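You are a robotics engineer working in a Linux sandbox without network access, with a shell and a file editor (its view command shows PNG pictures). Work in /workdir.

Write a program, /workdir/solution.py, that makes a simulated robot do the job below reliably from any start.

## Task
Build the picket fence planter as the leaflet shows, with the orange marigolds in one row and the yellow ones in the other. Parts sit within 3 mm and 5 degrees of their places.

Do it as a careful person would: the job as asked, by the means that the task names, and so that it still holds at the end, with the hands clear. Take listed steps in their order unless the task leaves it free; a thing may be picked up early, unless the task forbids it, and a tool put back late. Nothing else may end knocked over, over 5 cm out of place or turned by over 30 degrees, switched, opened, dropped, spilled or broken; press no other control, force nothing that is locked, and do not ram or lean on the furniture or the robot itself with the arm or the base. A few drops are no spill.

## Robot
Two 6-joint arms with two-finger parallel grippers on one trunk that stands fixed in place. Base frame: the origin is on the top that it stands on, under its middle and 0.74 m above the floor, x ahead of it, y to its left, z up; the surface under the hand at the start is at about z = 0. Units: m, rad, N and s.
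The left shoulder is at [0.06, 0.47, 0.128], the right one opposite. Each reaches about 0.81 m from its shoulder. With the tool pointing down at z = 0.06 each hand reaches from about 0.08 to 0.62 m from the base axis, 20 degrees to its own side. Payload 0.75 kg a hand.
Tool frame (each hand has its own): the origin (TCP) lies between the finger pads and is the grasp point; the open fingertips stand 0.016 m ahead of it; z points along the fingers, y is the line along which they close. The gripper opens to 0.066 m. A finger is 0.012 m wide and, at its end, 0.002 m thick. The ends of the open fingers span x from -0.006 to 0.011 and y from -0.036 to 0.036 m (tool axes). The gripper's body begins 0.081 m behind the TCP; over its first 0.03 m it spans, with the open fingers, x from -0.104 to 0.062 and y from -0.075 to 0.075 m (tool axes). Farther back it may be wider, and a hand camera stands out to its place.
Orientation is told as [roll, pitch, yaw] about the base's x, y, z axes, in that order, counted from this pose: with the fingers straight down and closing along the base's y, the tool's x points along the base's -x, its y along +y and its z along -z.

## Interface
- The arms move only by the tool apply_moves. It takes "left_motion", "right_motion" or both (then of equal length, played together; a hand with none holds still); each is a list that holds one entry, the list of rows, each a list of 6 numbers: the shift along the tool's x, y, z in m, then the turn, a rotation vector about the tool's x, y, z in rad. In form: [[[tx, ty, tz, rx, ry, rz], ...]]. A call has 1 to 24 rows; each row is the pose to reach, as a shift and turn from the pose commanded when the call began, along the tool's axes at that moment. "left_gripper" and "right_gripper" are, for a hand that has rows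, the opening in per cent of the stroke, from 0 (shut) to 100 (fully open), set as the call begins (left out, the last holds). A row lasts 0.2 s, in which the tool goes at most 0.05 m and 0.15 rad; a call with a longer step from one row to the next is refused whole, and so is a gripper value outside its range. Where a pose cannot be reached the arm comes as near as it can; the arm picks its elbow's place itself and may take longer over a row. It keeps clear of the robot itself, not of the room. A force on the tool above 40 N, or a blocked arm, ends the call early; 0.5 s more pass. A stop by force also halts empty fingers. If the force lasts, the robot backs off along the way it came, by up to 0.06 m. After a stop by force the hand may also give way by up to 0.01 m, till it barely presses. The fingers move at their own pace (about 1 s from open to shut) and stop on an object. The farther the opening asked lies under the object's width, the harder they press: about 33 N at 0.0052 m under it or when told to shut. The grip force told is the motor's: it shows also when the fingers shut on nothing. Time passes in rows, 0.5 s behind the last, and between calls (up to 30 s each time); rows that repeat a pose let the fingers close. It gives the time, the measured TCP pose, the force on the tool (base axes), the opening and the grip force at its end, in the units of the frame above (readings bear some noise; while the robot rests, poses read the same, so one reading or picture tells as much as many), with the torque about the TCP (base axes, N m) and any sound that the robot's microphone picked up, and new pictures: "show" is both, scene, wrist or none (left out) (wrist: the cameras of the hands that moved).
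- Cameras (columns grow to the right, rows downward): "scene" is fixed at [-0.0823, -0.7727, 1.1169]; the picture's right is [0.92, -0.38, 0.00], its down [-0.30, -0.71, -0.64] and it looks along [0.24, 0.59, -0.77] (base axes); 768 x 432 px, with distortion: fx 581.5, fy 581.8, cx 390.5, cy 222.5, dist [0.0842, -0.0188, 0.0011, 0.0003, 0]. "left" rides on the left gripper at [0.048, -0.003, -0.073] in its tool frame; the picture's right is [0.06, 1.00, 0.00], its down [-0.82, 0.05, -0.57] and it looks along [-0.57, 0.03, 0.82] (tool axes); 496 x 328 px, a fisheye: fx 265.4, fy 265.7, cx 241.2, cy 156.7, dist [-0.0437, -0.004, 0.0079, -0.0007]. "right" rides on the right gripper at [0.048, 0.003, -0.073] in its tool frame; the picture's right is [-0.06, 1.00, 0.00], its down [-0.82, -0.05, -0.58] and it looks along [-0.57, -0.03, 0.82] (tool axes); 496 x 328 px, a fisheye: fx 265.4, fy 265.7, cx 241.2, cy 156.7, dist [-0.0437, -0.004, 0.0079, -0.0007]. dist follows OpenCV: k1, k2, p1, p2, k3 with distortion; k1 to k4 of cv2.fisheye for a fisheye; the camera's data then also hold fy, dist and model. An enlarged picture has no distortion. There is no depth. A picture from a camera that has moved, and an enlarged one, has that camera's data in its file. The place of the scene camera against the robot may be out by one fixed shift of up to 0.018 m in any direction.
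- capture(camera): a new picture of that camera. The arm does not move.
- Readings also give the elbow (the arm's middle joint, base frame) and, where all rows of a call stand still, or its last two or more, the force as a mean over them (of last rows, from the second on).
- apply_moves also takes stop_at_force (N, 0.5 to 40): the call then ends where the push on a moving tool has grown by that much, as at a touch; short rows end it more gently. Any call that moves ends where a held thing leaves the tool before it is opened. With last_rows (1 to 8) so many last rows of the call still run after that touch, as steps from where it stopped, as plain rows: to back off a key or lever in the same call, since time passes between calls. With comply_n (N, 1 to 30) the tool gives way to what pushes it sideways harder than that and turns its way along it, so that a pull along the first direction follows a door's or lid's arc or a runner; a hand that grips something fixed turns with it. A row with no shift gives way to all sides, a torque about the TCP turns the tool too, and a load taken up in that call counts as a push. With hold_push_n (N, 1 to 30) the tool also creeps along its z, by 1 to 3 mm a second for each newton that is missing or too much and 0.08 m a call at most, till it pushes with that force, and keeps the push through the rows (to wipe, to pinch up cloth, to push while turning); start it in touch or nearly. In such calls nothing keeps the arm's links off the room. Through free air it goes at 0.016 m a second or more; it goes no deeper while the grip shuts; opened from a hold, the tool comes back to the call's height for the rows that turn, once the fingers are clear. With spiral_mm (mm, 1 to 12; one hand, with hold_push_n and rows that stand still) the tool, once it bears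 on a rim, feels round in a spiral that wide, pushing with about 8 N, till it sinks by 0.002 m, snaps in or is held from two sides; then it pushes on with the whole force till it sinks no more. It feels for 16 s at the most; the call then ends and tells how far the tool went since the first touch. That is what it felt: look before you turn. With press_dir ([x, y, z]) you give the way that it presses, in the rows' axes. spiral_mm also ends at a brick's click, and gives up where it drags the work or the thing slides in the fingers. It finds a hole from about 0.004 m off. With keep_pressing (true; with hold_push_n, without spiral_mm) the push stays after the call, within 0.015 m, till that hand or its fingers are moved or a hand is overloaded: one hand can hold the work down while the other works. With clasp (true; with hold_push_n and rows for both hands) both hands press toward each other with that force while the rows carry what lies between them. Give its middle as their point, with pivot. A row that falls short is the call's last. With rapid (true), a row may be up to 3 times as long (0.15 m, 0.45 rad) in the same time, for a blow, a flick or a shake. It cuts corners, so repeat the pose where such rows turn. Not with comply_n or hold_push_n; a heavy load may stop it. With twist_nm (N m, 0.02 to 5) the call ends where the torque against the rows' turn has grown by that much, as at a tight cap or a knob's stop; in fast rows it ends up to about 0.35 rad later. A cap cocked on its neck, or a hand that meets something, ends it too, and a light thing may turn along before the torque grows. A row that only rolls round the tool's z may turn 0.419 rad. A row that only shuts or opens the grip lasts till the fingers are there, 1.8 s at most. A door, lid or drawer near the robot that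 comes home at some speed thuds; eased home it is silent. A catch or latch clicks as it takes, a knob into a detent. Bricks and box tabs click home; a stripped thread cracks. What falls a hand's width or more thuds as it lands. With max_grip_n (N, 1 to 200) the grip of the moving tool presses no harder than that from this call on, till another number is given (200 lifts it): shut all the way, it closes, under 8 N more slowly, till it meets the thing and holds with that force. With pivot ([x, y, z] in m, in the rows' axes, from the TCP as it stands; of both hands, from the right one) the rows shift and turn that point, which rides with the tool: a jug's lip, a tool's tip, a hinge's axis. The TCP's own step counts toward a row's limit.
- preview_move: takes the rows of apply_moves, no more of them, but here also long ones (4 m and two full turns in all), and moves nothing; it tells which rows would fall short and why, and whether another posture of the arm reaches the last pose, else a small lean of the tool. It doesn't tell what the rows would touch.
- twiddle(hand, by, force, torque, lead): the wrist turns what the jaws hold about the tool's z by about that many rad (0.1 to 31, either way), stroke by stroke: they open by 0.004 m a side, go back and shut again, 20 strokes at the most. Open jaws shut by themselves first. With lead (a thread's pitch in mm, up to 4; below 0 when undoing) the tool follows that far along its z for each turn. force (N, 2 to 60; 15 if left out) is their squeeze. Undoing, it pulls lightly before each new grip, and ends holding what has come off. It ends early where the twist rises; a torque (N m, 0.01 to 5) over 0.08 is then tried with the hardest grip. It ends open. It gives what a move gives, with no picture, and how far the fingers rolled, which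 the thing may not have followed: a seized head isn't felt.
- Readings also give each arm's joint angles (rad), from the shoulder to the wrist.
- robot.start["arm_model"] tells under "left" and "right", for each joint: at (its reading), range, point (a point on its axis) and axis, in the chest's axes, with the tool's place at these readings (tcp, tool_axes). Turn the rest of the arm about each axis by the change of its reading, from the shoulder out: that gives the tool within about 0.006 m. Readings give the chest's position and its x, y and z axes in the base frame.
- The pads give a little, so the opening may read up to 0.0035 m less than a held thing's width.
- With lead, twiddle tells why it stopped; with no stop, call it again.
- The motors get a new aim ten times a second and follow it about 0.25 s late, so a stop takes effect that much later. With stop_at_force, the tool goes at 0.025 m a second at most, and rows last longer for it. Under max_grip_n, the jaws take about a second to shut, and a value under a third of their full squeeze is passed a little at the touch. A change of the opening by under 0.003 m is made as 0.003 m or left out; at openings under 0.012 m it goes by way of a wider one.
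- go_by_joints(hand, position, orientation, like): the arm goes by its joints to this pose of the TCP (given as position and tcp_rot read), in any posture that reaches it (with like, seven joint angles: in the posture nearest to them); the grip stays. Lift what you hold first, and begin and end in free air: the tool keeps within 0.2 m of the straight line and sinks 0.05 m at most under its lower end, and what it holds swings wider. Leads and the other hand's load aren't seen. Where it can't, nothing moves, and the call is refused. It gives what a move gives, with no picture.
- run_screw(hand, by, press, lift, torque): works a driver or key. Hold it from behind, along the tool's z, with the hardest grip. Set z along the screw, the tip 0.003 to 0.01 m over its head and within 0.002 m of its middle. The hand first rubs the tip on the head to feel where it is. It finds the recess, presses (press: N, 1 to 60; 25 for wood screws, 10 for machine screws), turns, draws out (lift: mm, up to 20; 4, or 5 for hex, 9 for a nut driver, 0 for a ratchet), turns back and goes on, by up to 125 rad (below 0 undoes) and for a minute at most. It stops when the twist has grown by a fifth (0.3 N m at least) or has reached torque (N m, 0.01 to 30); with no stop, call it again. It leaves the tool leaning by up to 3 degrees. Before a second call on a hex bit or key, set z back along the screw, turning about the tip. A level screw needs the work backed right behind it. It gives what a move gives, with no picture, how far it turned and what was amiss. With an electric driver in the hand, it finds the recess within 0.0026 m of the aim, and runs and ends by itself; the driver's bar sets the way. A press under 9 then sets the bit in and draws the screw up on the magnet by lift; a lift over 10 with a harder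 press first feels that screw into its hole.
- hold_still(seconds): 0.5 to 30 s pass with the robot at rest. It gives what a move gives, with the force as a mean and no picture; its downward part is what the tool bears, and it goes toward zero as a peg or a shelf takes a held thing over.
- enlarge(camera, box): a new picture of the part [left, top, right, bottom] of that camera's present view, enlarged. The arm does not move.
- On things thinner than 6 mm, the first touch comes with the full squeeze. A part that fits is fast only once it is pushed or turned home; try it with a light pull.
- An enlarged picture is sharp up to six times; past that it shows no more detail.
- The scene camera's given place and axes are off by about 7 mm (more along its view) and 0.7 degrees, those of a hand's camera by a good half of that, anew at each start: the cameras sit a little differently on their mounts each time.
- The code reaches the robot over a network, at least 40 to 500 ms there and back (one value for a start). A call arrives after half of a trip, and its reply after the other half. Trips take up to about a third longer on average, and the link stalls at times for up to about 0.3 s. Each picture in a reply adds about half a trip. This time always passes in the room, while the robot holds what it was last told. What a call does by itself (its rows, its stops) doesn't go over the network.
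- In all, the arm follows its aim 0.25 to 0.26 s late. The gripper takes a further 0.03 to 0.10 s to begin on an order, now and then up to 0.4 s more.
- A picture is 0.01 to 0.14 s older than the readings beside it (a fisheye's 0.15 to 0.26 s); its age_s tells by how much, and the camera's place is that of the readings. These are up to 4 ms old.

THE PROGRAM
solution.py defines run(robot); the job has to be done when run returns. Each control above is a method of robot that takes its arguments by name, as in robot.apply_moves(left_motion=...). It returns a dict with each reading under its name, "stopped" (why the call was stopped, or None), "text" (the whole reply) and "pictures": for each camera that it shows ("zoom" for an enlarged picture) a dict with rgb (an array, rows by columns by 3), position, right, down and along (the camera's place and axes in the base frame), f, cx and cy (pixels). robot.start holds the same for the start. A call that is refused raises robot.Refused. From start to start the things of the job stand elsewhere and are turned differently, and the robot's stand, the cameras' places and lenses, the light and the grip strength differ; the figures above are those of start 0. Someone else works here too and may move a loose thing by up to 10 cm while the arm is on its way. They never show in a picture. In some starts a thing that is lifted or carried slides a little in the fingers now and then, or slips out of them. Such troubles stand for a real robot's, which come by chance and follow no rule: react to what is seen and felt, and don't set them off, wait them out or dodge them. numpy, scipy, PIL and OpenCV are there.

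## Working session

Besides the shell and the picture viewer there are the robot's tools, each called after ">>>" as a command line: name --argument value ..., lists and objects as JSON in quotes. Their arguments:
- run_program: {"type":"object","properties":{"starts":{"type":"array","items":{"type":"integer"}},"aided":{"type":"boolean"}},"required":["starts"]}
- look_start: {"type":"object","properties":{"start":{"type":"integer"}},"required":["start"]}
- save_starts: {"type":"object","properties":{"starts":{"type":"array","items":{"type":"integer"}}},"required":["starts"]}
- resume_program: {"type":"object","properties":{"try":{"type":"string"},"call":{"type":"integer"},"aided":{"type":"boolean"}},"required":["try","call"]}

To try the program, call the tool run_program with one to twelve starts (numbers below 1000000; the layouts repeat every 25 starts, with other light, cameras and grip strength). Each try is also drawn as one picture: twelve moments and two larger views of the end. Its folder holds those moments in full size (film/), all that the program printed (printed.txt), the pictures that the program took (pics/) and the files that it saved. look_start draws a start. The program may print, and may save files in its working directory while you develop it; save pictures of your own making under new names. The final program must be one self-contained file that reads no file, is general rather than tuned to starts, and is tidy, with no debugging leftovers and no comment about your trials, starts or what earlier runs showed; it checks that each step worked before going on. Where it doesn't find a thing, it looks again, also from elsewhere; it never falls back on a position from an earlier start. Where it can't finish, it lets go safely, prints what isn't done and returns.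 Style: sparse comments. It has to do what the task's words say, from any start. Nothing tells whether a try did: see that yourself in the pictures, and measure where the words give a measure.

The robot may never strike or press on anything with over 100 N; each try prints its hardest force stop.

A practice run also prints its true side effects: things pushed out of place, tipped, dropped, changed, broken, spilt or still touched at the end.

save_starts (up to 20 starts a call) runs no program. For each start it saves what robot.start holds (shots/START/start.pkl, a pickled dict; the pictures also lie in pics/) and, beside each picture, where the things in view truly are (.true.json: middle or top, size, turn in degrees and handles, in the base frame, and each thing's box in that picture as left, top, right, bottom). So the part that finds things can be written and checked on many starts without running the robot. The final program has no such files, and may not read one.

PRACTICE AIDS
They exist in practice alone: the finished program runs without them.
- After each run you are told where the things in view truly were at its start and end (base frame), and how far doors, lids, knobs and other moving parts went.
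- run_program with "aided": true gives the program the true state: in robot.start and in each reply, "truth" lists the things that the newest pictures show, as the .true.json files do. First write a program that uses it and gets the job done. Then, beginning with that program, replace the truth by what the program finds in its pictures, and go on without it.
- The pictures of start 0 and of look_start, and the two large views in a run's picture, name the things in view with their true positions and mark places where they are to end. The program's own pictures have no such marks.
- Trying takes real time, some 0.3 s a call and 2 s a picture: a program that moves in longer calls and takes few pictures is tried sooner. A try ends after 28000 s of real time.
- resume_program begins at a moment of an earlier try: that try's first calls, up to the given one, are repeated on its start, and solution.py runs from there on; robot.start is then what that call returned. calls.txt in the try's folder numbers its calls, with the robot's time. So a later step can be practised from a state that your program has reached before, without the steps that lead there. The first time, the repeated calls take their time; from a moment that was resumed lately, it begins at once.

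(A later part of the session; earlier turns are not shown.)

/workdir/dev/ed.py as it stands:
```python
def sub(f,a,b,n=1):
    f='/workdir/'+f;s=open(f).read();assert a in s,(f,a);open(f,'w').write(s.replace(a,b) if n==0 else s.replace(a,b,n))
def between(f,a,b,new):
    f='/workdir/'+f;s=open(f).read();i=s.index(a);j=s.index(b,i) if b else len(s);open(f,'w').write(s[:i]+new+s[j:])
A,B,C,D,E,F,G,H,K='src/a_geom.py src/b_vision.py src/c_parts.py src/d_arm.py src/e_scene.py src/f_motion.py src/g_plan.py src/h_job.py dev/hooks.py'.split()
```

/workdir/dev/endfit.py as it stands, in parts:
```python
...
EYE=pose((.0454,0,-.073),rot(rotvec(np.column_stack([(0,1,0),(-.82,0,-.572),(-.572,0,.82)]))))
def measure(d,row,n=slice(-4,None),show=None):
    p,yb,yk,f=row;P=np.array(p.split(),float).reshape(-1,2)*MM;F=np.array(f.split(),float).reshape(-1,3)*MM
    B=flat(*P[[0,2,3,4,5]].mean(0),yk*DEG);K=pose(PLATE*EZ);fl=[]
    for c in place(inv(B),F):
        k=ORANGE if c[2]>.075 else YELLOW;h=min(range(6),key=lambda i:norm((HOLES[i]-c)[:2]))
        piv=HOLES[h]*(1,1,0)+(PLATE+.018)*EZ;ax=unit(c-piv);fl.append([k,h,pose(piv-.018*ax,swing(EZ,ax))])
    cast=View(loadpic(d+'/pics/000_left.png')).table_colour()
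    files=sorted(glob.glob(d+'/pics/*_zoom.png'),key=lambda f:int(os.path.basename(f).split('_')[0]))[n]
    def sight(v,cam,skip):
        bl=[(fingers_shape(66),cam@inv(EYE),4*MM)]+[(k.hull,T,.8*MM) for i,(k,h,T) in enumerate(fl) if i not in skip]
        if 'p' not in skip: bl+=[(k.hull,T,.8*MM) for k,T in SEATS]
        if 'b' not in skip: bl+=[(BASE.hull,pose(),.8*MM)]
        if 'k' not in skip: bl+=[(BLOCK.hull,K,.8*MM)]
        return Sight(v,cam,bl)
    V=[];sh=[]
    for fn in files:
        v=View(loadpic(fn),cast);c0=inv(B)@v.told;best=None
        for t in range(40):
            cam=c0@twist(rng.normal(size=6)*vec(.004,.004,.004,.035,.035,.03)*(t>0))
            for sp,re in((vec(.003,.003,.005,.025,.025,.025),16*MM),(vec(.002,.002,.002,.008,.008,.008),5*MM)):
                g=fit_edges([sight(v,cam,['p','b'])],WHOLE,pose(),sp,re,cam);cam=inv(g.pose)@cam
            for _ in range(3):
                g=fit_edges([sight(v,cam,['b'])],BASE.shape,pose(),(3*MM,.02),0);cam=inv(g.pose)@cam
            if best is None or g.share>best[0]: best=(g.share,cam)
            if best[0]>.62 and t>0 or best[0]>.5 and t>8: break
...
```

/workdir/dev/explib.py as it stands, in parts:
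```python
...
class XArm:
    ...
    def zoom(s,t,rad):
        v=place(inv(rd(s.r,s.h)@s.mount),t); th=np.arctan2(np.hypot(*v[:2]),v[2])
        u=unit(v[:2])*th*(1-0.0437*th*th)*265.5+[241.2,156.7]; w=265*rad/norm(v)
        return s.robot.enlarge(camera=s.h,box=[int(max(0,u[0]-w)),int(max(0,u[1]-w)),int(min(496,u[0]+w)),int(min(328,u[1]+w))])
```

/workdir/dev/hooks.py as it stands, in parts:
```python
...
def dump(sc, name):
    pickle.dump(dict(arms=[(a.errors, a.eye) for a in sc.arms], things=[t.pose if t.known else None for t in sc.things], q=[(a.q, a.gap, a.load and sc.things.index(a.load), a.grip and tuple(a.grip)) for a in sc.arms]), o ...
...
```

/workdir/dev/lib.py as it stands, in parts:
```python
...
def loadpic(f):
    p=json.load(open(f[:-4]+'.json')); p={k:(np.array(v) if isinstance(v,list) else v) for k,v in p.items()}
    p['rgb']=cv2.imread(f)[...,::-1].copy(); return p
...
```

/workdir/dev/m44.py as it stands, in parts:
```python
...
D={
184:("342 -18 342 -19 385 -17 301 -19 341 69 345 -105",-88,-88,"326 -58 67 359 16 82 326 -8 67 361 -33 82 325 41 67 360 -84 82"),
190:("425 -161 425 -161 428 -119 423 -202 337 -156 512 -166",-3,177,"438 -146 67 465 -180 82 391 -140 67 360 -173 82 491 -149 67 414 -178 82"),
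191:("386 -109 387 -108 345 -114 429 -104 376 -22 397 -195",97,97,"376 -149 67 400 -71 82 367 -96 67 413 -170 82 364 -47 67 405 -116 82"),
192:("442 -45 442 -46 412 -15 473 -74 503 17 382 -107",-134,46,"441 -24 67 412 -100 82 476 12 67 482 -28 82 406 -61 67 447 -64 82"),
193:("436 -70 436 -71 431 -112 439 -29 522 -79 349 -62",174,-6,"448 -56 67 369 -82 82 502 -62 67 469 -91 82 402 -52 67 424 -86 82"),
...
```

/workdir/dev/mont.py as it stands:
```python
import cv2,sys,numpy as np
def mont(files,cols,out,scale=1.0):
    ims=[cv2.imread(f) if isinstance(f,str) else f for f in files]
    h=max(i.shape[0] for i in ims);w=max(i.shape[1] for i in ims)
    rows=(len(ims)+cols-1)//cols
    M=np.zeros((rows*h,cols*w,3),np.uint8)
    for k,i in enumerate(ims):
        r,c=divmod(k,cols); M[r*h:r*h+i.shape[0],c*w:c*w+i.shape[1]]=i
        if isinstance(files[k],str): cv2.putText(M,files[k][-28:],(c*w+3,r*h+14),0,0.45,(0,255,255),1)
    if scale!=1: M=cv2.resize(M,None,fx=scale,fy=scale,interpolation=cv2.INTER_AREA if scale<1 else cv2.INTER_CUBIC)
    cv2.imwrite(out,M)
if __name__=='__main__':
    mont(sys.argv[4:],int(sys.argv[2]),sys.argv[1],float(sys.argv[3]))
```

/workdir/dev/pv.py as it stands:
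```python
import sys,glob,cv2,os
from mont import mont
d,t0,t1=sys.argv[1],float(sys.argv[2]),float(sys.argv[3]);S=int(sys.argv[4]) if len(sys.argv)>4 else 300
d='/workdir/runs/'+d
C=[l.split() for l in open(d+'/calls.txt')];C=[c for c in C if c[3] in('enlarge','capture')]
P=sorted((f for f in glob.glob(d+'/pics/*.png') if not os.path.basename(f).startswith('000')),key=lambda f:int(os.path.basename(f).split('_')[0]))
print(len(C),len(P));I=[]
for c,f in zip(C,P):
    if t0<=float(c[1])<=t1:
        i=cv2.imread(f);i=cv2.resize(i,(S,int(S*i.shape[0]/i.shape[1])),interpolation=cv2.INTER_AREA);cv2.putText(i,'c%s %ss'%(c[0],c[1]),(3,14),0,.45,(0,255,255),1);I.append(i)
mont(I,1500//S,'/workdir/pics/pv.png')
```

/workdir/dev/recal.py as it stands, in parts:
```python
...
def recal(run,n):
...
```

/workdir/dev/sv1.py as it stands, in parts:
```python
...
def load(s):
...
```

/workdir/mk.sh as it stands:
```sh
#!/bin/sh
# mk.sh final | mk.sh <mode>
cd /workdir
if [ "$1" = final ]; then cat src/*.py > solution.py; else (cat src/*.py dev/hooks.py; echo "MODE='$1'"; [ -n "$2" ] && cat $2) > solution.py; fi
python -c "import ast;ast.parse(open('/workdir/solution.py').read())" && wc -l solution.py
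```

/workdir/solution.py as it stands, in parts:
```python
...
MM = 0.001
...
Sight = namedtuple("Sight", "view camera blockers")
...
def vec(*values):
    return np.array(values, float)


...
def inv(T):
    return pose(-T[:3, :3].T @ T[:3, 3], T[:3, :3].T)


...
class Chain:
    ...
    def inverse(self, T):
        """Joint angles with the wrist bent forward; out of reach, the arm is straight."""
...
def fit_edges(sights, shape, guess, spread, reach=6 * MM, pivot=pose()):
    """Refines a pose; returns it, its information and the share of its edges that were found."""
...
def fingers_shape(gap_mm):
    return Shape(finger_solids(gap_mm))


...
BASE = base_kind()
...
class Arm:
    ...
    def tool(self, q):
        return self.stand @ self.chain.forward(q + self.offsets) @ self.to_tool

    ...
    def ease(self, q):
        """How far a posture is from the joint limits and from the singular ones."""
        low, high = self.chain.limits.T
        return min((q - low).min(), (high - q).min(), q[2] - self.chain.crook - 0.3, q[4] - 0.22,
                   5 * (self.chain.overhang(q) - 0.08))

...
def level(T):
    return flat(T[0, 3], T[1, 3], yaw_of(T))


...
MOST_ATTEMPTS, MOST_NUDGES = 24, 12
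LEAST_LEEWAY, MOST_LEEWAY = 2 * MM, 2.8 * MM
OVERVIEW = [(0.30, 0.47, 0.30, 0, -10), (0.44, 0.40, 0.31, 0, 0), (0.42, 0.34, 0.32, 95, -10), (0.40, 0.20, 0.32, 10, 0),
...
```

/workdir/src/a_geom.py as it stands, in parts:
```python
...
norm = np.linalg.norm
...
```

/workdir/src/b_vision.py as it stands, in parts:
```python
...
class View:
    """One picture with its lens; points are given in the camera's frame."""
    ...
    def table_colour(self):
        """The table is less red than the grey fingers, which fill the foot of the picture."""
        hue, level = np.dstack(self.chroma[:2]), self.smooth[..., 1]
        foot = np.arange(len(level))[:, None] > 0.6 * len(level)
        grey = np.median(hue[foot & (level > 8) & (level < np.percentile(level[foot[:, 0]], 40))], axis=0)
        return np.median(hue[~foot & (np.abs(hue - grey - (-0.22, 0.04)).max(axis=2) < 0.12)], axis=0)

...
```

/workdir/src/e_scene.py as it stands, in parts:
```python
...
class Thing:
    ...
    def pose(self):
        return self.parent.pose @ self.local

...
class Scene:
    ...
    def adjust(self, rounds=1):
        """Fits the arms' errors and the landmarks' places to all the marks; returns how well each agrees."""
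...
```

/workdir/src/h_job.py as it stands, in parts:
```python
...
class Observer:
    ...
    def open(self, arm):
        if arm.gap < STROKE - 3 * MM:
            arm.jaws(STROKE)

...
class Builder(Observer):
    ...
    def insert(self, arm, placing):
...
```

```bash
cd /workdir/dev && cat > allround.py <<'EOF'
from endfit import *
from m44 import D
np.set_printoptions(precision=2,suppress=True)
def mids(out):
    R=[]
    for o in sorted(out,key=lambda o:(-o['o'],o['h'])):
        heart,mid=(126.5,70) if o['o'] else (96.5,55);head=o['piv']+np.radians(o['slope'])*(heart-18)
        R.append((o['o'],o['h'],head*(mid-18)/(heart-18),o['blk'],o['base'],np.degrees(norm(head)/(heart-18))))
    return R
if __name__=='__main__':
  for a in sys.argv[2:]:
    s=int(a.split('start')[1])
    for name,sl in (('all',slice(-16,None)),('left',slice(-16,-8)),('right',slice(-8,None)))[:int(sys.argv[1])]:
        r=measure('/workdir/runs/'+a,D[s],sl);print(s,name,np.round(r[1],2),'block',r[2][[0,1,5]].round(1))
        if name=='all': pickle.dump(r,open('/tmp/ar%d.pkl'%s,'wb'))
        for o,h,m,blk,base,t in mids(r[0]): print('    ','OY'[not o],h,'by head',m,'%.2f'%norm(m),'| by stem',blk,'%.2f'%norm(blk),'| vs base %.2f tilt %.1f'%(norm(base),t),flush=True)
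EOF
ls ../runs/046_start198/pics | grep png | tr '\n' ' '; time python allround.py 3 046_start198; python - <<'EOF'
import glob,cv2,os
from mont import mont
P=sorted(glob.glob('/workdir/runs/046_start198/pics/*zoom.png'),key=lambda f:int(os.path.basename(f).split('_')[0]))[-16:]
mont([cv2.resize(cv2.imread(f),(300,300)) for f in P],4,'/workdir/pics/ar198.png')
EOF
```

```text
940_left.png 941_right.png 945_zoom.png 947_zoom.png 950_zoom.png 953_zoom.png 955_zoom.png 957_zoom.png 959_zoom.png 961_zoom.png 964_zoom.png 966_zoom.png 968_zoom.png 972_zoom.png 974_zoom.png 976_zoom.png 978_zoom.png 980_zoom.png Traceback (most recent call last):
  File "/workdir/dev/allround.py", line 14, in <module>
    r=measure('/workdir/runs/'+a,D[s],sl);print(s,name,np.round(r[1],2),'block',r[2][[0,1,5]].round(1))
  File "/workdir/dev/endfit.py", line 12, in measure
    cast=View(loadpic(d+'/pics/000_left.png')).table_colour()
              ~~~~~~~^^^^^^^^^^^^^^^^^^^^^^^^
  File "/workdir/dev/lib.py", line 9, in loadpic
    p=json.load(open(f[:-4]+'.json')); p={k:(np.array(v) if isinstance(v,list) else v) for k,v in p.items()}
                ~~~~^^^^^^^^^^^^^^^^
FileNotFoundError: [Errno 2] No such file or directory: '/workdir/runs/046_start198/pics/000_left.json'

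real	0m0.720s
user	0m0.538s
sys	0m0.098s
```

View /workdir/pics/ar198.png

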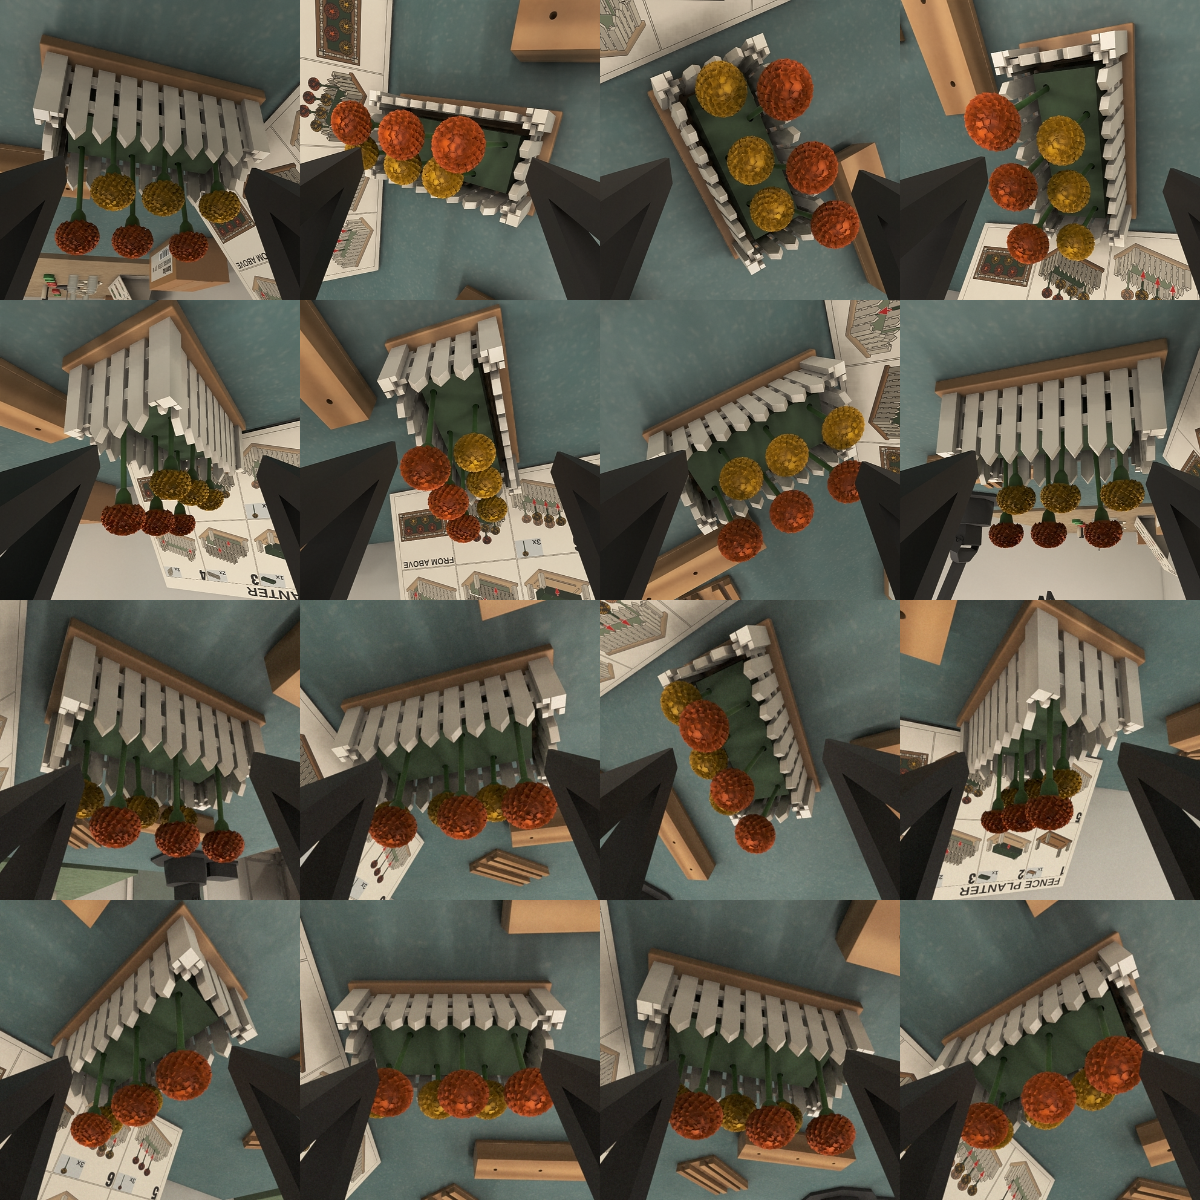

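```bash
cd /workdir/dev && python - <<'EOF'
from ed import *
sub('dev/endfit.py',"def measure(d,row,n=slice(-4,None),show=None):","def measure(d,row,n=slice(-4,None),show=None,casts=None):")
sub('dev/endfit.py',"    cast=View(loadpic(d+'/pics/000_left.png')).table_colour()\n","    casts=casts or [View(loadpic(d+'/pics/000_left.png')).table_colour()]*99\n")
sub('dev/endfit.py',"    for fn in files:\n","    for fn,cast in zip(files,casts):\n")
sub('dev/allround.py',"D[s],sl);","D[s],sl,casts=[x[2] for x in pickle.load(open('/tmp/recal%d.pkl'%s,'rb'))['arms'] for _ in range(8)][sl]);")
EOF
time python allround.py 3 046_start198
```

```text
198 all [0.68 0.62 0.73 0.69 0.73 0.7  0.83 0.75 0.63 0.69 0.69 0.72 0.74 0.77 0.75 0.72] block [  0.7  -0.3 -13.1]
     O 3 by head [ 2.94 -0.16] 2.95 | by stem [ 2.8  -0.34] 2.82 | vs base 3.25 tilt 3.2
     O 4 by head [1.31 0.78] 1.53 | by stem [1.43 1.3 ] 1.93 | vs base 2.19 tilt 1.7
     O 5 by head [2.88 0.43] 2.91 | by stem [2.72 1.08] 2.93 | vs base 3.19 tilt 3.2
     Y 0 by head [-0.29 -2.03] 2.05 | by stem [-0.6  -1.82] 1.91 | vs base 2.99 tilt 3.2
     Y 1 by head [-1.76 -1.61] 2.38 | by stem [-1.67 -1.57] 2.29 | vs base 2.20 tilt 3.7
     Y 2 by head [ 2.   -1.74] 2.65 | by stem [ 1.98 -1.69] 2.60 | vs base 3.27 tilt 4.1
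198 left [0.68 0.62 0.73 0.69 0.73 0.7  0.83 0.75] block [  0.7  -0.3 -13.4]
     O 3 by head [ 2.93 -0.1 ] 2.93 | by stem [ 2.91 -0.49] 2.95 | vs base 3.41 tilt 3.2
     O 4 by head [1.25 0.86] 1.52 | by stem [1.61 1.18] 2.00 | vs base 2.33 tilt 1.7
     O 5 by head [2.85 0.5 ] 2.90 | by stem [2.69 1.05] 2.89 | vs base 3.21 tilt 3.2
     Y 0 by head [-0.37 -1.95] 1.99 | by stem [-0.46 -2.  ] 2.05 | vs base 3.26 tilt 3.1
     Y 1 by head [-1.81 -1.52] 2.37 | by stem [-1.56 -1.76] 2.35 | vs base 2.37 tilt 3.7
     Y 2 by head [ 1.91 -1.66] 2.53 | by stem [ 2.26 -1.85] 2.92 | vs base 3.67 tilt 3.9
198 right [0.63 0.69 0.69 0.72 0.74 0.77 0.75 0.72] block [  0.6  -0.4 -13.4]
     O 3 by head [ 2.91 -0.17] 2.91 | by stem [ 2.63 -0.27] 2.65 | vs base 3.07 tilt 3.2
     O 4 by head [1.35 0.7 ] 1.52 | by stem [1.22 1.24] 1.74 | vs base 1.95 tilt 1.7
     O 5 by head [2.86 0.42] 2.89 | by stem [2.77 1.11] 2.99 | vs base 3.21 tilt 3.2
     Y 0 by head [-0.35 -2.23] 2.26 | by stem [-0.59 -1.64] 1.75 | vs base 2.85 tilt 3.5
     Y 1 by head [-1.77 -1.77] 2.51 | by stem [-1.68 -1.48] 2.24 | vs base 2.15 tilt 3.9
     Y 2 by head [ 2.08 -1.83] 2.77 | by stem [ 1.98 -1.54] 2.51 | vs base 3.19 tilt 4.3
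real	0m15.127s
user	0m14.838s
sys	0m0.248s
```

```bash
cd /workdir && ./mk.sh final && cmp solution.py old/solution_044.py; cd dev && cat > track.py <<'EOF'
from recal import *
run,n=sys.argv[1],int(sys.argv[2]);b,F,d=recal(run,n);sc=b.scene
C=[l.split() for l in open(d+'/calls.txt')];C=[c for c in C if c[3] in('enlarge','capture')][-len(F):]
B=sc.base.pose;B0=B
for c,f in zip(C,F):
    p=loadpic(f);best=None
    for a in sc.arms:
        v=View(p,a.cast);q=a.chain.inverse(v.told@inv(a.told_mount))
        if not np.isfinite(q).all() or a.ease(q)<0: continue
        cam=a.tool(q)@a.eye;s=Sight(v,cam,[(fingers_shape(66),cam@inv(a.eye),3*MM)])
        try:
            g=fit_edges([s],BASE.shape,B,vec(8*MM,8*MM,MM,.005,.005,.04),22*MM);g=fit_edges([s],BASE.shape,g.pose,(2*MM,.01),0)
        except Exception: continue
        if g.count>200 and (best is None or g.share>best[0].share): best=g,a
    if best and best[0].share>.42:
        T=level(best[0].pose)
        if norm(T[:2,3]-B[:2,3])>1.5*MM: print('call',c[0],c[1],best[1].name,'%.2f'%best[0].share,((T-B0)[:2,3]*1000).round(1),'prev',prev,flush=True)
        B=T;prev=c[:2]
EOF
timeout 560 python track.py 044 184
```

```text
2079 solution.pyTraceback (most recent call last):
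  File "/workdir/dev/track.py", line 17, in <module>
    if norm(T[:2,3]-B[:2,3])>1.5*MM: print('call',c[0],c[1],best[1].name,'%.2f'%best[0].share,((T-B0)[:2,3]*1000).round(1),'prev',prev,flush=True)
                                                                                                                                  ^^^^
NameError: name 'prev' is not defined
```

```bash
cd /workdir/dev && sed -i 's/^B=sc.base.pose;B0=B/B=sc.base.pose;B0=B;prev=None/' track.py && timeout 570 python track.py 044 184
```

```text
call 92 179.0 left 0.65 [ -5.7 -29.9] prev None
call 96 185.0 left 0.55 [ -5.4 -28.6] prev ['94', '181.6']
call 98 187.4 left 0.57 [ -6.7 -29.9] prev ['96', '185.0']
call 104 194.4 left 0.44 [ -5.4 -29.3] prev ['102', '191.6']
call 117 213.2 right 0.54 [ -6.4 -29.9] prev ['115', '210.9']
call 121 219.4 right 0.53 [ -8.1 -30.4] prev ['119', '216.2']
call 127 227.2 right 0.46 [ -5.1 -27.5] prev ['125', '223.4']
call 134 248.7 left 0.62 [ -6.6 -28.7] prev ['127', '227.2']
call 136 253.2 left 0.48 [ -9.1 -29.1] prev ['134', '248.7']
call 139 261.1 left 0.70 [ -7.1 -28.5] prev ['136', '253.2']
call 171 345.1 right 0.58 [ -7.6 -30.8] prev ['169', '340.4']
call 173 350.6 right 0.71 [ -7.5 -27.5] prev ['171', '345.1']
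call 191 375.4 left 0.56 [ -7.3 -29.1] prev ['173', '350.6']
call 388 668.4 left 0.50 [ -4.1 -34.6] prev ['322', '574.5']
call 390 674.1 left 0.43 [ -6.7 -31.9] prev ['388', '668.4']
call 497 856.1 right 0.45 [ -1.  -30.1] prev ['393', '676.5']
```

```bash
cd /workdir/dev && cat > /tmp/t1.py <<'EOF'
import sys;sys.path.insert(0,'/workdir/dev')
from recal import *
b,F,d=recal('044',184);sc=b.scene;print(os.path.basename(F[0]))
spots=list(dict.fromkeys(m.spot for m in sc.marks))
for m,t in zip(sc.marks,sc.adjust()): print(m.arm.name,spots.index(m.spot),(m.spot.pose[:2,3]*1000).round(),((m.arm.tool(m.q)@m.arm.eye@m.seen)[:3,3]*1000).round(),'tcp',(m.arm.tool(m.q)[:3,3]*1000).round(),'%.2f'%t)
EOF
python /tmp/t1.py; sed -n 55,95p ../runs/044_start184/calls.txt | tr '\n' ';'; python pv.py 044_start184 110 182 250
```

```text
109_zoom.png
left 0 [230.  -7.] [230.  -7.  -1.] tcp [363. 152. 331.] 0.94
left 0 [230.  -7.] [229.  -8.  -2.] tcp [248. 175. 332.] 0.50
left 0 [230.  -7.] [229.  -7.   0.] tcp [182.  77. 303.] 0.88
left 0 [230.  -7.] [229.  -7.  -1.] tcp [167. 234. 335.] 0.89
right 0 [230.  -7.] [229.  -7.   0.] tcp [ 247. -179.  340.] 0.78
right 0 [230.  -7.] [229.  -6.   1.] tcp [186. -75. 307.] 0.90
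right 0 [230.  -7.] [231.  -6.  -1.] tcp [ 170. -243.  340.] 0.74
left 1 [229.  -6.] [230.  -6.   0.] tcp [168.  -4. 165.] 0.67
left 1 [229.  -6.] [229.  -6.  -0.] tcp [283.  29. 164.] 0.89
left 1 [229.  -6.] [229.  -6.  -0.] tcp [184. 157. 159.] 0.95
left 2 [347. -22.] [353.   8.  -0.] tcp [327.  21. 254.] 0.00
left 2 [347. -22.] [347. -22.   0.] tcp [421. 129. 108.] 0.90
left 2 [347. -22.] [346. -22.  -0.] tcp [177. 106. 131.] 0.85
left 3 [447. 342.] [447. 341.  -0.] tcp [446. 344. 162.] 0.72
left 3 [447. 342.] [446. 343.   0.] tcp [365. 193. 143.] 0.56
right 1 [229.  -6.] [229.  -6.  -0.] tcp [232. -13. 176.] 0.86
right 1 [229.  -6.] [230.  -6.   0.] tcp [ 203. -123.  124.] 0.80
right 1 [229.  -6.] [228.  -6.  -0.] tcp [293. -72. 145.] 0.70
right 2 [347. -22.] [347. -22.   0.] tcp [ 384. -107.  129.] 0.94
right 2 [347. -22.] [346. -22.   0.] tcp [346.  16. 189.] 0.86
right 2 [347. -22.] [346. -22.   0.] tcp [219.   7. 202.] 0.91
right 4 [ 476. -303.] [ 476. -303.    0.] tcp [ 494. -360.  151.] 0.87
right 4 [ 476. -303.] [ 476. -303.   -0.] tcp [ 507. -184.  117.] 0.93
55 98.3 s apply_moves;56 98.5 s enlarge;57 105.2 s apply_moves;58 108.6 s apply_moves;59 108.7 s enlarge;60 115.0 s apply_moves;61 116.4 s apply_moves;62 116.5 s enlarge;63 123.0 s apply_moves;64 123.2 s enlarge;65 126.5 s apply_moves;66 131.1 s apply_moves;67 131.2 s enlarge;68 136.1 s apply_moves;69 136.2 s enlarge;70 139.8 s apply_moves;71 139.9 s enlarge;72 142.7 s apply_moves;73 142.8 s enlarge;74 147.6 s apply_moves;75 147.7 s enlarge;76 153.8 s apply_moves;77 155.0 s apply_moves;78 155.2 s enlarge;79 160.1 s apply_moves;80 160.2 s enlarge;81 166.4 s apply_moves;82 168.2 s apply_moves;83 168.3 s enlarge;84 171.9 s apply_moves;85 173.2 s apply_moves;86 174.4 s apply_moves;87 174.5 s enlarge;88 174.7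 s enlarge;89 176.6 s apply_moves;90 176.7 s capture;91 178.8 s apply_moves;92 179.0 s capture;93 181.5 s apply_moves;94 181.6 s capture;95 184.9 s apply_moves;212 212
```

View /workdir/pics/pv.png

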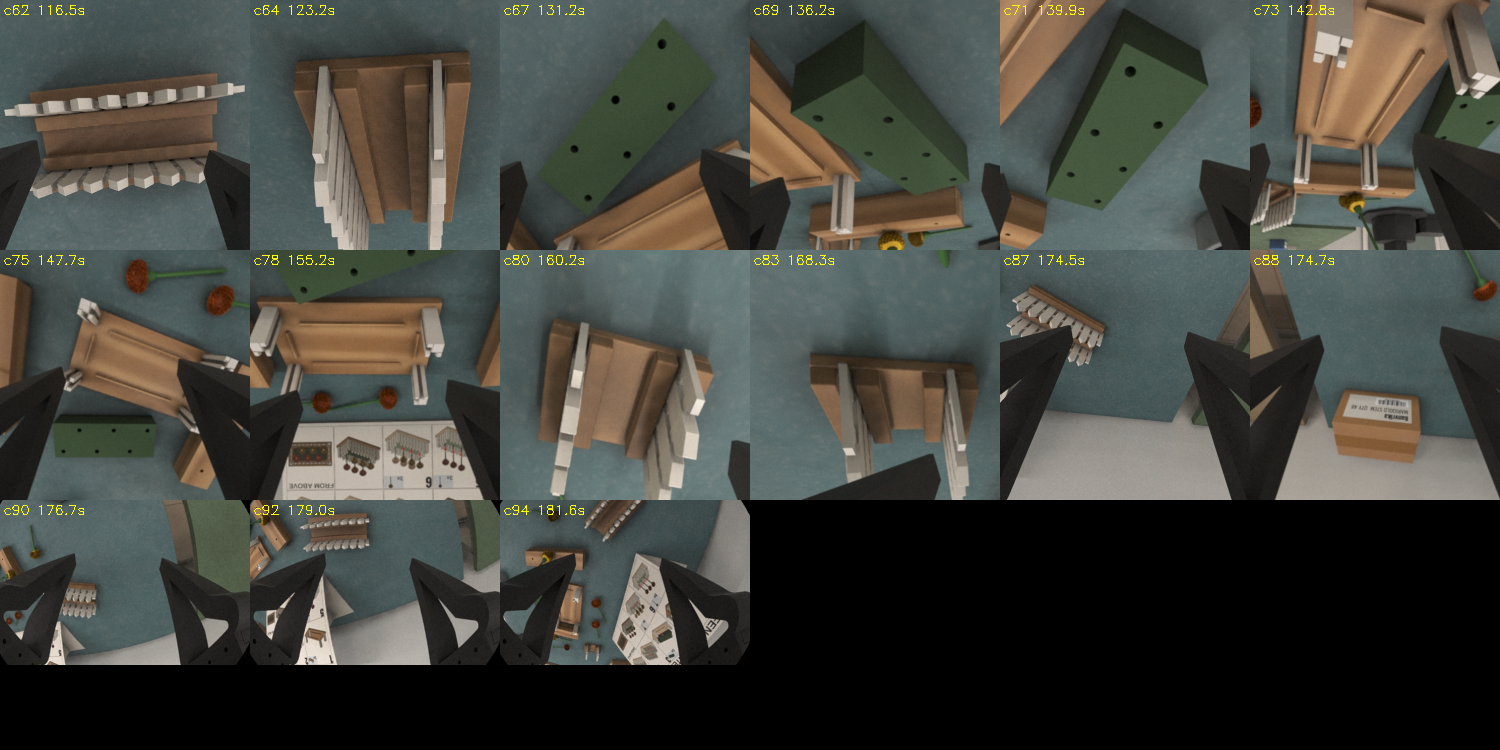

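```bash
cd /workdir && cat src/*.py dev/x9.py > solution.py
```

```text
(no output)
```

>>> resume_program --try "044_start192" --call 1184

```text
start 192: the program ran to its end; ended at 2112 s after 40 calls; force stops 0; side effects: none; picture: runs/047_start192/film.png
truly, at the start (base frame, m): planter base middle [0.44, -0.046, 0.035], turned -134.0 degrees; stem block middle [0.273, -0.036, 0.018], turned 84.0 degrees; long fence panel middle [0.434, 0.26, 0.043], turned -60.0 degrees; long fence panel middle [0.483, 0.288, 0.043], turned -60.0 degrees; short fence panel middle [0.372, -0.33, 0.043], turned -90.0 degrees; short fence panel middle [0.428, -0.33, 0.043], turned -90.0 degrees; plastic marigold middle [0.161, -0.073, 0.011], turned -169.0 degrees; plastic marigold middle [0.317, 0.191, 0.011], turned -119.0 degrees; plastic marigold middle [0.329, 0.314, 0.011], turned -86.0 degrees; plastic marigold middle [0.268, -0.31, 0.01], turned -161.0 degrees; plastic marigold middle [0.58, -0.313, 0.011], turned -111.0 degrees; plastic marigold middle [0.177, -0.297, 0.01], turned -141.0 degrees; flower stand middle [0.345, 0.115, 0.02], turned 0.0 degrees; flower stand middle [0.345, -0.215, 0.02], turned 0.0 degrees; long panel holder middle [0.459, 0.274, 0.01], turned -60.0 degrees; short panel holder middle [0.4, -0.33, 0.01], turned -90.0 degrees
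truly, at the end (base frame, m): planter base middle [0.442, -0.045, 0.035], turned -134.0 degrees; stem block middle [0.442, -0.046, 0.03], turned 46.0 degrees; long fence panel middle [0.412, -0.015, 0.047], turned -134.0 degrees; long fence panel middle [0.473, -0.074, 0.047], turned -134.0 degrees; short fence panel middle [0.503, 0.017, 0.047], turned 136.0 degrees; short fence panel middle [0.382, -0.107, 0.047], turned 136.0 degrees; plastic marigold middle [0.441, -0.024, 0.067], turned 40.0 degrees; plastic marigold middle [0.412, -0.1, 0.082], turned 60.0 degrees; plastic marigold middle [0.476, 0.012, 0.067], turned -13.0 degrees; plastic marigold middle [0.482, -0.028, 0.082], turned 100.0 degrees; plastic marigold middle [0.406, -0.061, 0.067], turned 46.0 degrees; plastic marigold middle [0.447, -0.064, 0.082], turned 80.0 degrees; short panel holder middle [0.401, -0.33, 0.01], turned -90.0 degrees; flower stand middle [0.345, -0.215, 0.02], turned 0.0 degrees; long panel holder middle [0.46, 0.275, 0.01], turned -60.0 degrees; flower stand middle [0.345, 0.115, 0.02], turned 0.0 degrees
start 192 16 views
```

>>> resume_program --try "044_start200" --call 857

```text
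start 200: the program ran to its end; ended at 1597 s after 39 calls; force stops 0; side effects: none; picture: runs/048_start200/film.png
truly, at the start (base frame, m): planter base middle [0.284, -0.042, 0.035], turned -86.0 degrees; stem block middle [0.423, -0.112, 0.018], turned -125.0 degrees; long fence panel middle [0.17, 0.284, 0.043], turned -78.0 degrees; long fence panel middle [0.225, 0.295, 0.043], turned -78.0 degrees; short fence panel middle [0.302, -0.362, 0.043], turned -99.0 degrees; short fence panel middle [0.357, -0.371, 0.043], turned -99.0 degrees; plastic marigold middle [0.435, 0.203, 0.012], turned -24.0 degrees; plastic marigold middle [0.333, 0.332, 0.01], turned 48.0 degrees; plastic marigold middle [0.425, -0.004, 0.011], turned 156.0 degrees; plastic marigold middle [0.157, -0.287, 0.011], turned -119.0 degrees; plastic marigold middle [0.103, -0.039, 0.011], turned -169.0 degrees; plastic marigold middle [0.402, -0.249, 0.01], turned 142.0 degrees; flower stand middle [0.245, 0.115, 0.02], turned 0.0 degrees; flower stand middle [0.245, -0.215, 0.02], turned 0.0 degrees; leaflet middle [0.605, -0.053, 0.133], turned -90.0 degrees; long panel holder middle [0.197, 0.29, 0.01], turned -78.0 degrees
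truly, at the end (base frame, m): planter base middle [0.286, -0.043, 0.035], turned -87.0 degrees; stem block middle [0.285, -0.043, 0.03], turned 93.0 degrees; long fence panel middle [0.243, -0.046, 0.047], turned -87.0 degrees; long fence panel middle [0.327, -0.041, 0.047], turned -87.0 degrees; short fence panel middle [0.291, -0.129, 0.047], turned -176.0 degrees; short fence panel middle [0.28, 0.044, 0.047], turned -176.0 degrees; plastic marigold middle [0.266, 0.017, 0.067], turned 0.0 degrees; plastic marigold middle [0.299, -0.002, 0.082], turned -26.0 degrees; plastic marigold middle [0.268, -0.08, 0.067], turned 63.0 degrees; plastic marigold middle [0.302, -0.052, 0.082], turned 122.0 degrees; plastic marigold middle [0.268, -0.029, 0.067], turned 108.0 degrees; plastic marigold middle [0.305, -0.101, 0.082], turned 76.0 degrees; short panel holder middle [0.332, -0.366, 0.01], turned -99.0 degrees; long panel holder middle [0.197, 0.29, 0.01], turned -78.0 degrees; flower stand middle [0.245, -0.215, 0.02], turned 0.0 degrees; stock carton middle [0.62, -0.57, 0.055], turned -93.0 degrees
start 200 16 views
```

```bash
cd /workdir && ./mk.sh final; cd dev; python allround.py 3 $(ls ../runs | tail -2)
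```

```text
2079 solution.py
192 all [0.7  0.67 0.7  0.69 0.69 0.65 0.72 0.79 0.74 0.81 0.72 0.73 0.72 0.7  0.79 0.78] block [-0.4 -0.5  9.7]
     O 3 by head [2.71 0.81] 2.83 | by stem [2.71 1.22] 2.97 | vs base 2.53 tilt 3.1
     O 4 by head [2.55 0.14] 2.55 | by stem [2.5  0.48] 2.54 | vs base 2.31 tilt 2.8
     O 5 by head [2.81 0.49] 2.85 | by stem [2.75 0.5 ] 2.79 | vs base 2.60 tilt 3.1
     Y 0 by head [ 1.83 -1.67] 2.48 | by stem [ 1.67 -1.71] 2.39 | vs base 1.88 tilt 3.8
     Y 1 by head [ 1.69 -1.86] 2.51 | by stem [ 1.67 -1.89] 2.53 | vs base 2.45 tilt 3.9
     Y 2 by head [ 1.77 -2.03] 2.69 | by stem [ 1.72 -1.99] 2.63 | vs base 2.99 tilt 4.2
192 left [0.7  0.67 0.7  0.69 0.69 0.65 0.72 0.79] block [-0.4 -0.4  9.5]
     O 3 by head [2.74 0.96] 2.90 | by stem [2.79 1.11] 3.00 | vs base 2.50 tilt 3.2
     O 4 by head [2.48 0.37] 2.51 | by stem [2.47 0.71] 2.57 | vs base 2.20 tilt 2.8
     O 5 by head [2.87 0.52] 2.92 | by stem [2.98 0.27] 2.99 | vs base 2.70 tilt 3.2
     Y 0 by head [ 1.91 -1.72] 2.57 | by stem [ 1.57 -1.6 ] 2.24 | vs base 1.65 tilt 4.0
     Y 1 by head [ 1.69 -1.76] 2.44 | by stem [ 1.86 -2.13] 2.83 | vs base 2.66 tilt 3.8
     Y 2 by head [ 1.73 -1.83] 2.52 | by stem [ 1.83 -2.11] 2.80 | vs base 3.06 tilt 3.9
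192 right [0.74 0.81 0.72 0.73 0.72 0.7  0.79 0.78] block [-0.3 -0.4  9.9]
     O 3 by head [2.84 0.76] 2.94 | by stem [3.14 1.63] 3.53 | vs base 3.08 tilt 3.2
     O 4 by head [ 2.54 -0.02] 2.54 | by stem [2.55 0.5 ] 2.60 | vs base 2.44 tilt 2.8
     O 5 by head [2.38 0.17] 2.39 | by stem [2.3  0.29] 2.32 | vs base 2.21 tilt 2.6
     Y 0 by head [ 1.39 -2.11] 2.53 | by stem [ 1.51 -1.96] 2.48 | vs base 2.04 tilt 3.9
     Y 1 by head [ 1.43 -2.4 ] 2.80 | by stem [ 1.65 -1.81] 2.45 | vs base 2.41 tilt 4.3
     Y 2 by head [ 1.63 -2.45] 2.95 | by stem [ 1.87 -1.65] 2.49 | vs base 2.81 tilt 4.6
200 all [0.69 0.83 0.69 0.7  0.67 0.69 0.68 0.69 0.74 0.63 0.69 0.69 0.72 0.77 0.79 0.73] block [-0.   0.4 -9.3]
     O 3 by head [2.79 0.66] 2.87 | by stem [2.74 1.06] 2.94 | vs base 3.36 tilt 3.2
     O 4 by head [2.56 0.12] 2.57 | by stem [2.55 0.49] 2.59 | vs base 2.62 tilt 2.8
     O 5 by head [2.63 0.5 ] 2.67 | by stem [2.65 0.77] 2.76 | vs base 2.65 tilt 2.9
     Y 0 by head [-2.   -1.81] 2.69 | by stem [-1.8  -1.77] 2.53 | vs base 2.48 tilt 4.2
     Y 1 by head [ 1.94 -1.56] 2.49 | by stem [ 2.03 -1.69] 2.64 | vs base 2.52 tilt 3.9
     Y 2 by head [0.61 1.95] 2.05 | by stem [1.08 1.57] 1.91 | vs base 2.72 tilt 3.2
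200 left [0.69 0.83 0.69 0.7  0.67 0.7  0.68 0.69] block [ -0.    0.5 -10.2]
     O 3 by head [2.9  0.56] 2.95 | by stem [2.69 0.96] 2.86 | vs base 3.31 tilt 3.3
     O 4 by head [ 2.64 -0.02] 2.64 | by stem [2.4  0.52] 2.46 | vs base 2.53 tilt 2.9
     O 5 by head [2.69 0.4 ] 2.72 | by stem [2.48 0.86] 2.62 | vs base 2.52 tilt 3.0
     Y 0 by head [-2.   -1.83] 2.71 | by stem [-2.08 -1.46] 2.54 | vs base 2.44 tilt 4.2
     Y 1 by head [ 1.94 -1.57] 2.50 | by stem [ 1.77 -1.54] 2.34 | vs base 2.24 tilt 3.9
     Y 2 by head [0.58 1.9 ] 1.99 | by stem [0.96 1.56] 1.83 | vs base 2.74 tilt 3.1
200 right [0.74 0.63 0.69 0.69 0.72 0.77 0.79 0.73] block [-0.1  0.4 -8.8]
     O 3 by head [2.8  0.68] 2.88 | by stem [2.84 1.27] 3.11 | vs base 3.46 tilt 3.2
     O 4 by head [2.57 0.18] 2.58 | by stem [2.71 0.49] 2.75 | vs base 2.67 tilt 2.8
     O 5 by head [2.62 0.57] 2.68 | by stem [2.87 0.83] 2.98 | vs base 2.78 tilt 3.0
     Y 0 by head [-2.1  -1.83] 2.79 | by stem [-1.55 -1.75] 2.33 | vs base 2.35 tilt 4.3
     Y 1 by head [ 1.92 -1.54] 2.46 | by stem [ 2.21 -1.61] 2.73 | vs base 2.56 tilt 3.8
     Y 2 by head [0.61 1.97] 2.06 | by stem [1.27 1.23] 1.77 | vs base 2.43 tilt 3.2
```

```bash
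cd /workdir/dev && python - <<'EOF'
from ed import *
sub(H,"LEAST_LEEWAY, MOST_LEEWAY = 2 * MM, 2.8 * MM","LEAST_LEEWAY, MOST_LEEWAY = 2 * MM, 2.4 * MM")
EOF
cd .. && ./mk.sh final && diff solution.py old/solution_044.py; rm -rf old/src13; cp -r src old/src13
```

```text
2079 solution.py
1523c1523
< LEAST_LEEWAY, MOST_LEEWAY = 2 * MM, 2.4 * MM
---
> LEAST_LEEWAY, MOST_LEEWAY = 2 * MM, 2.8 * MM
```

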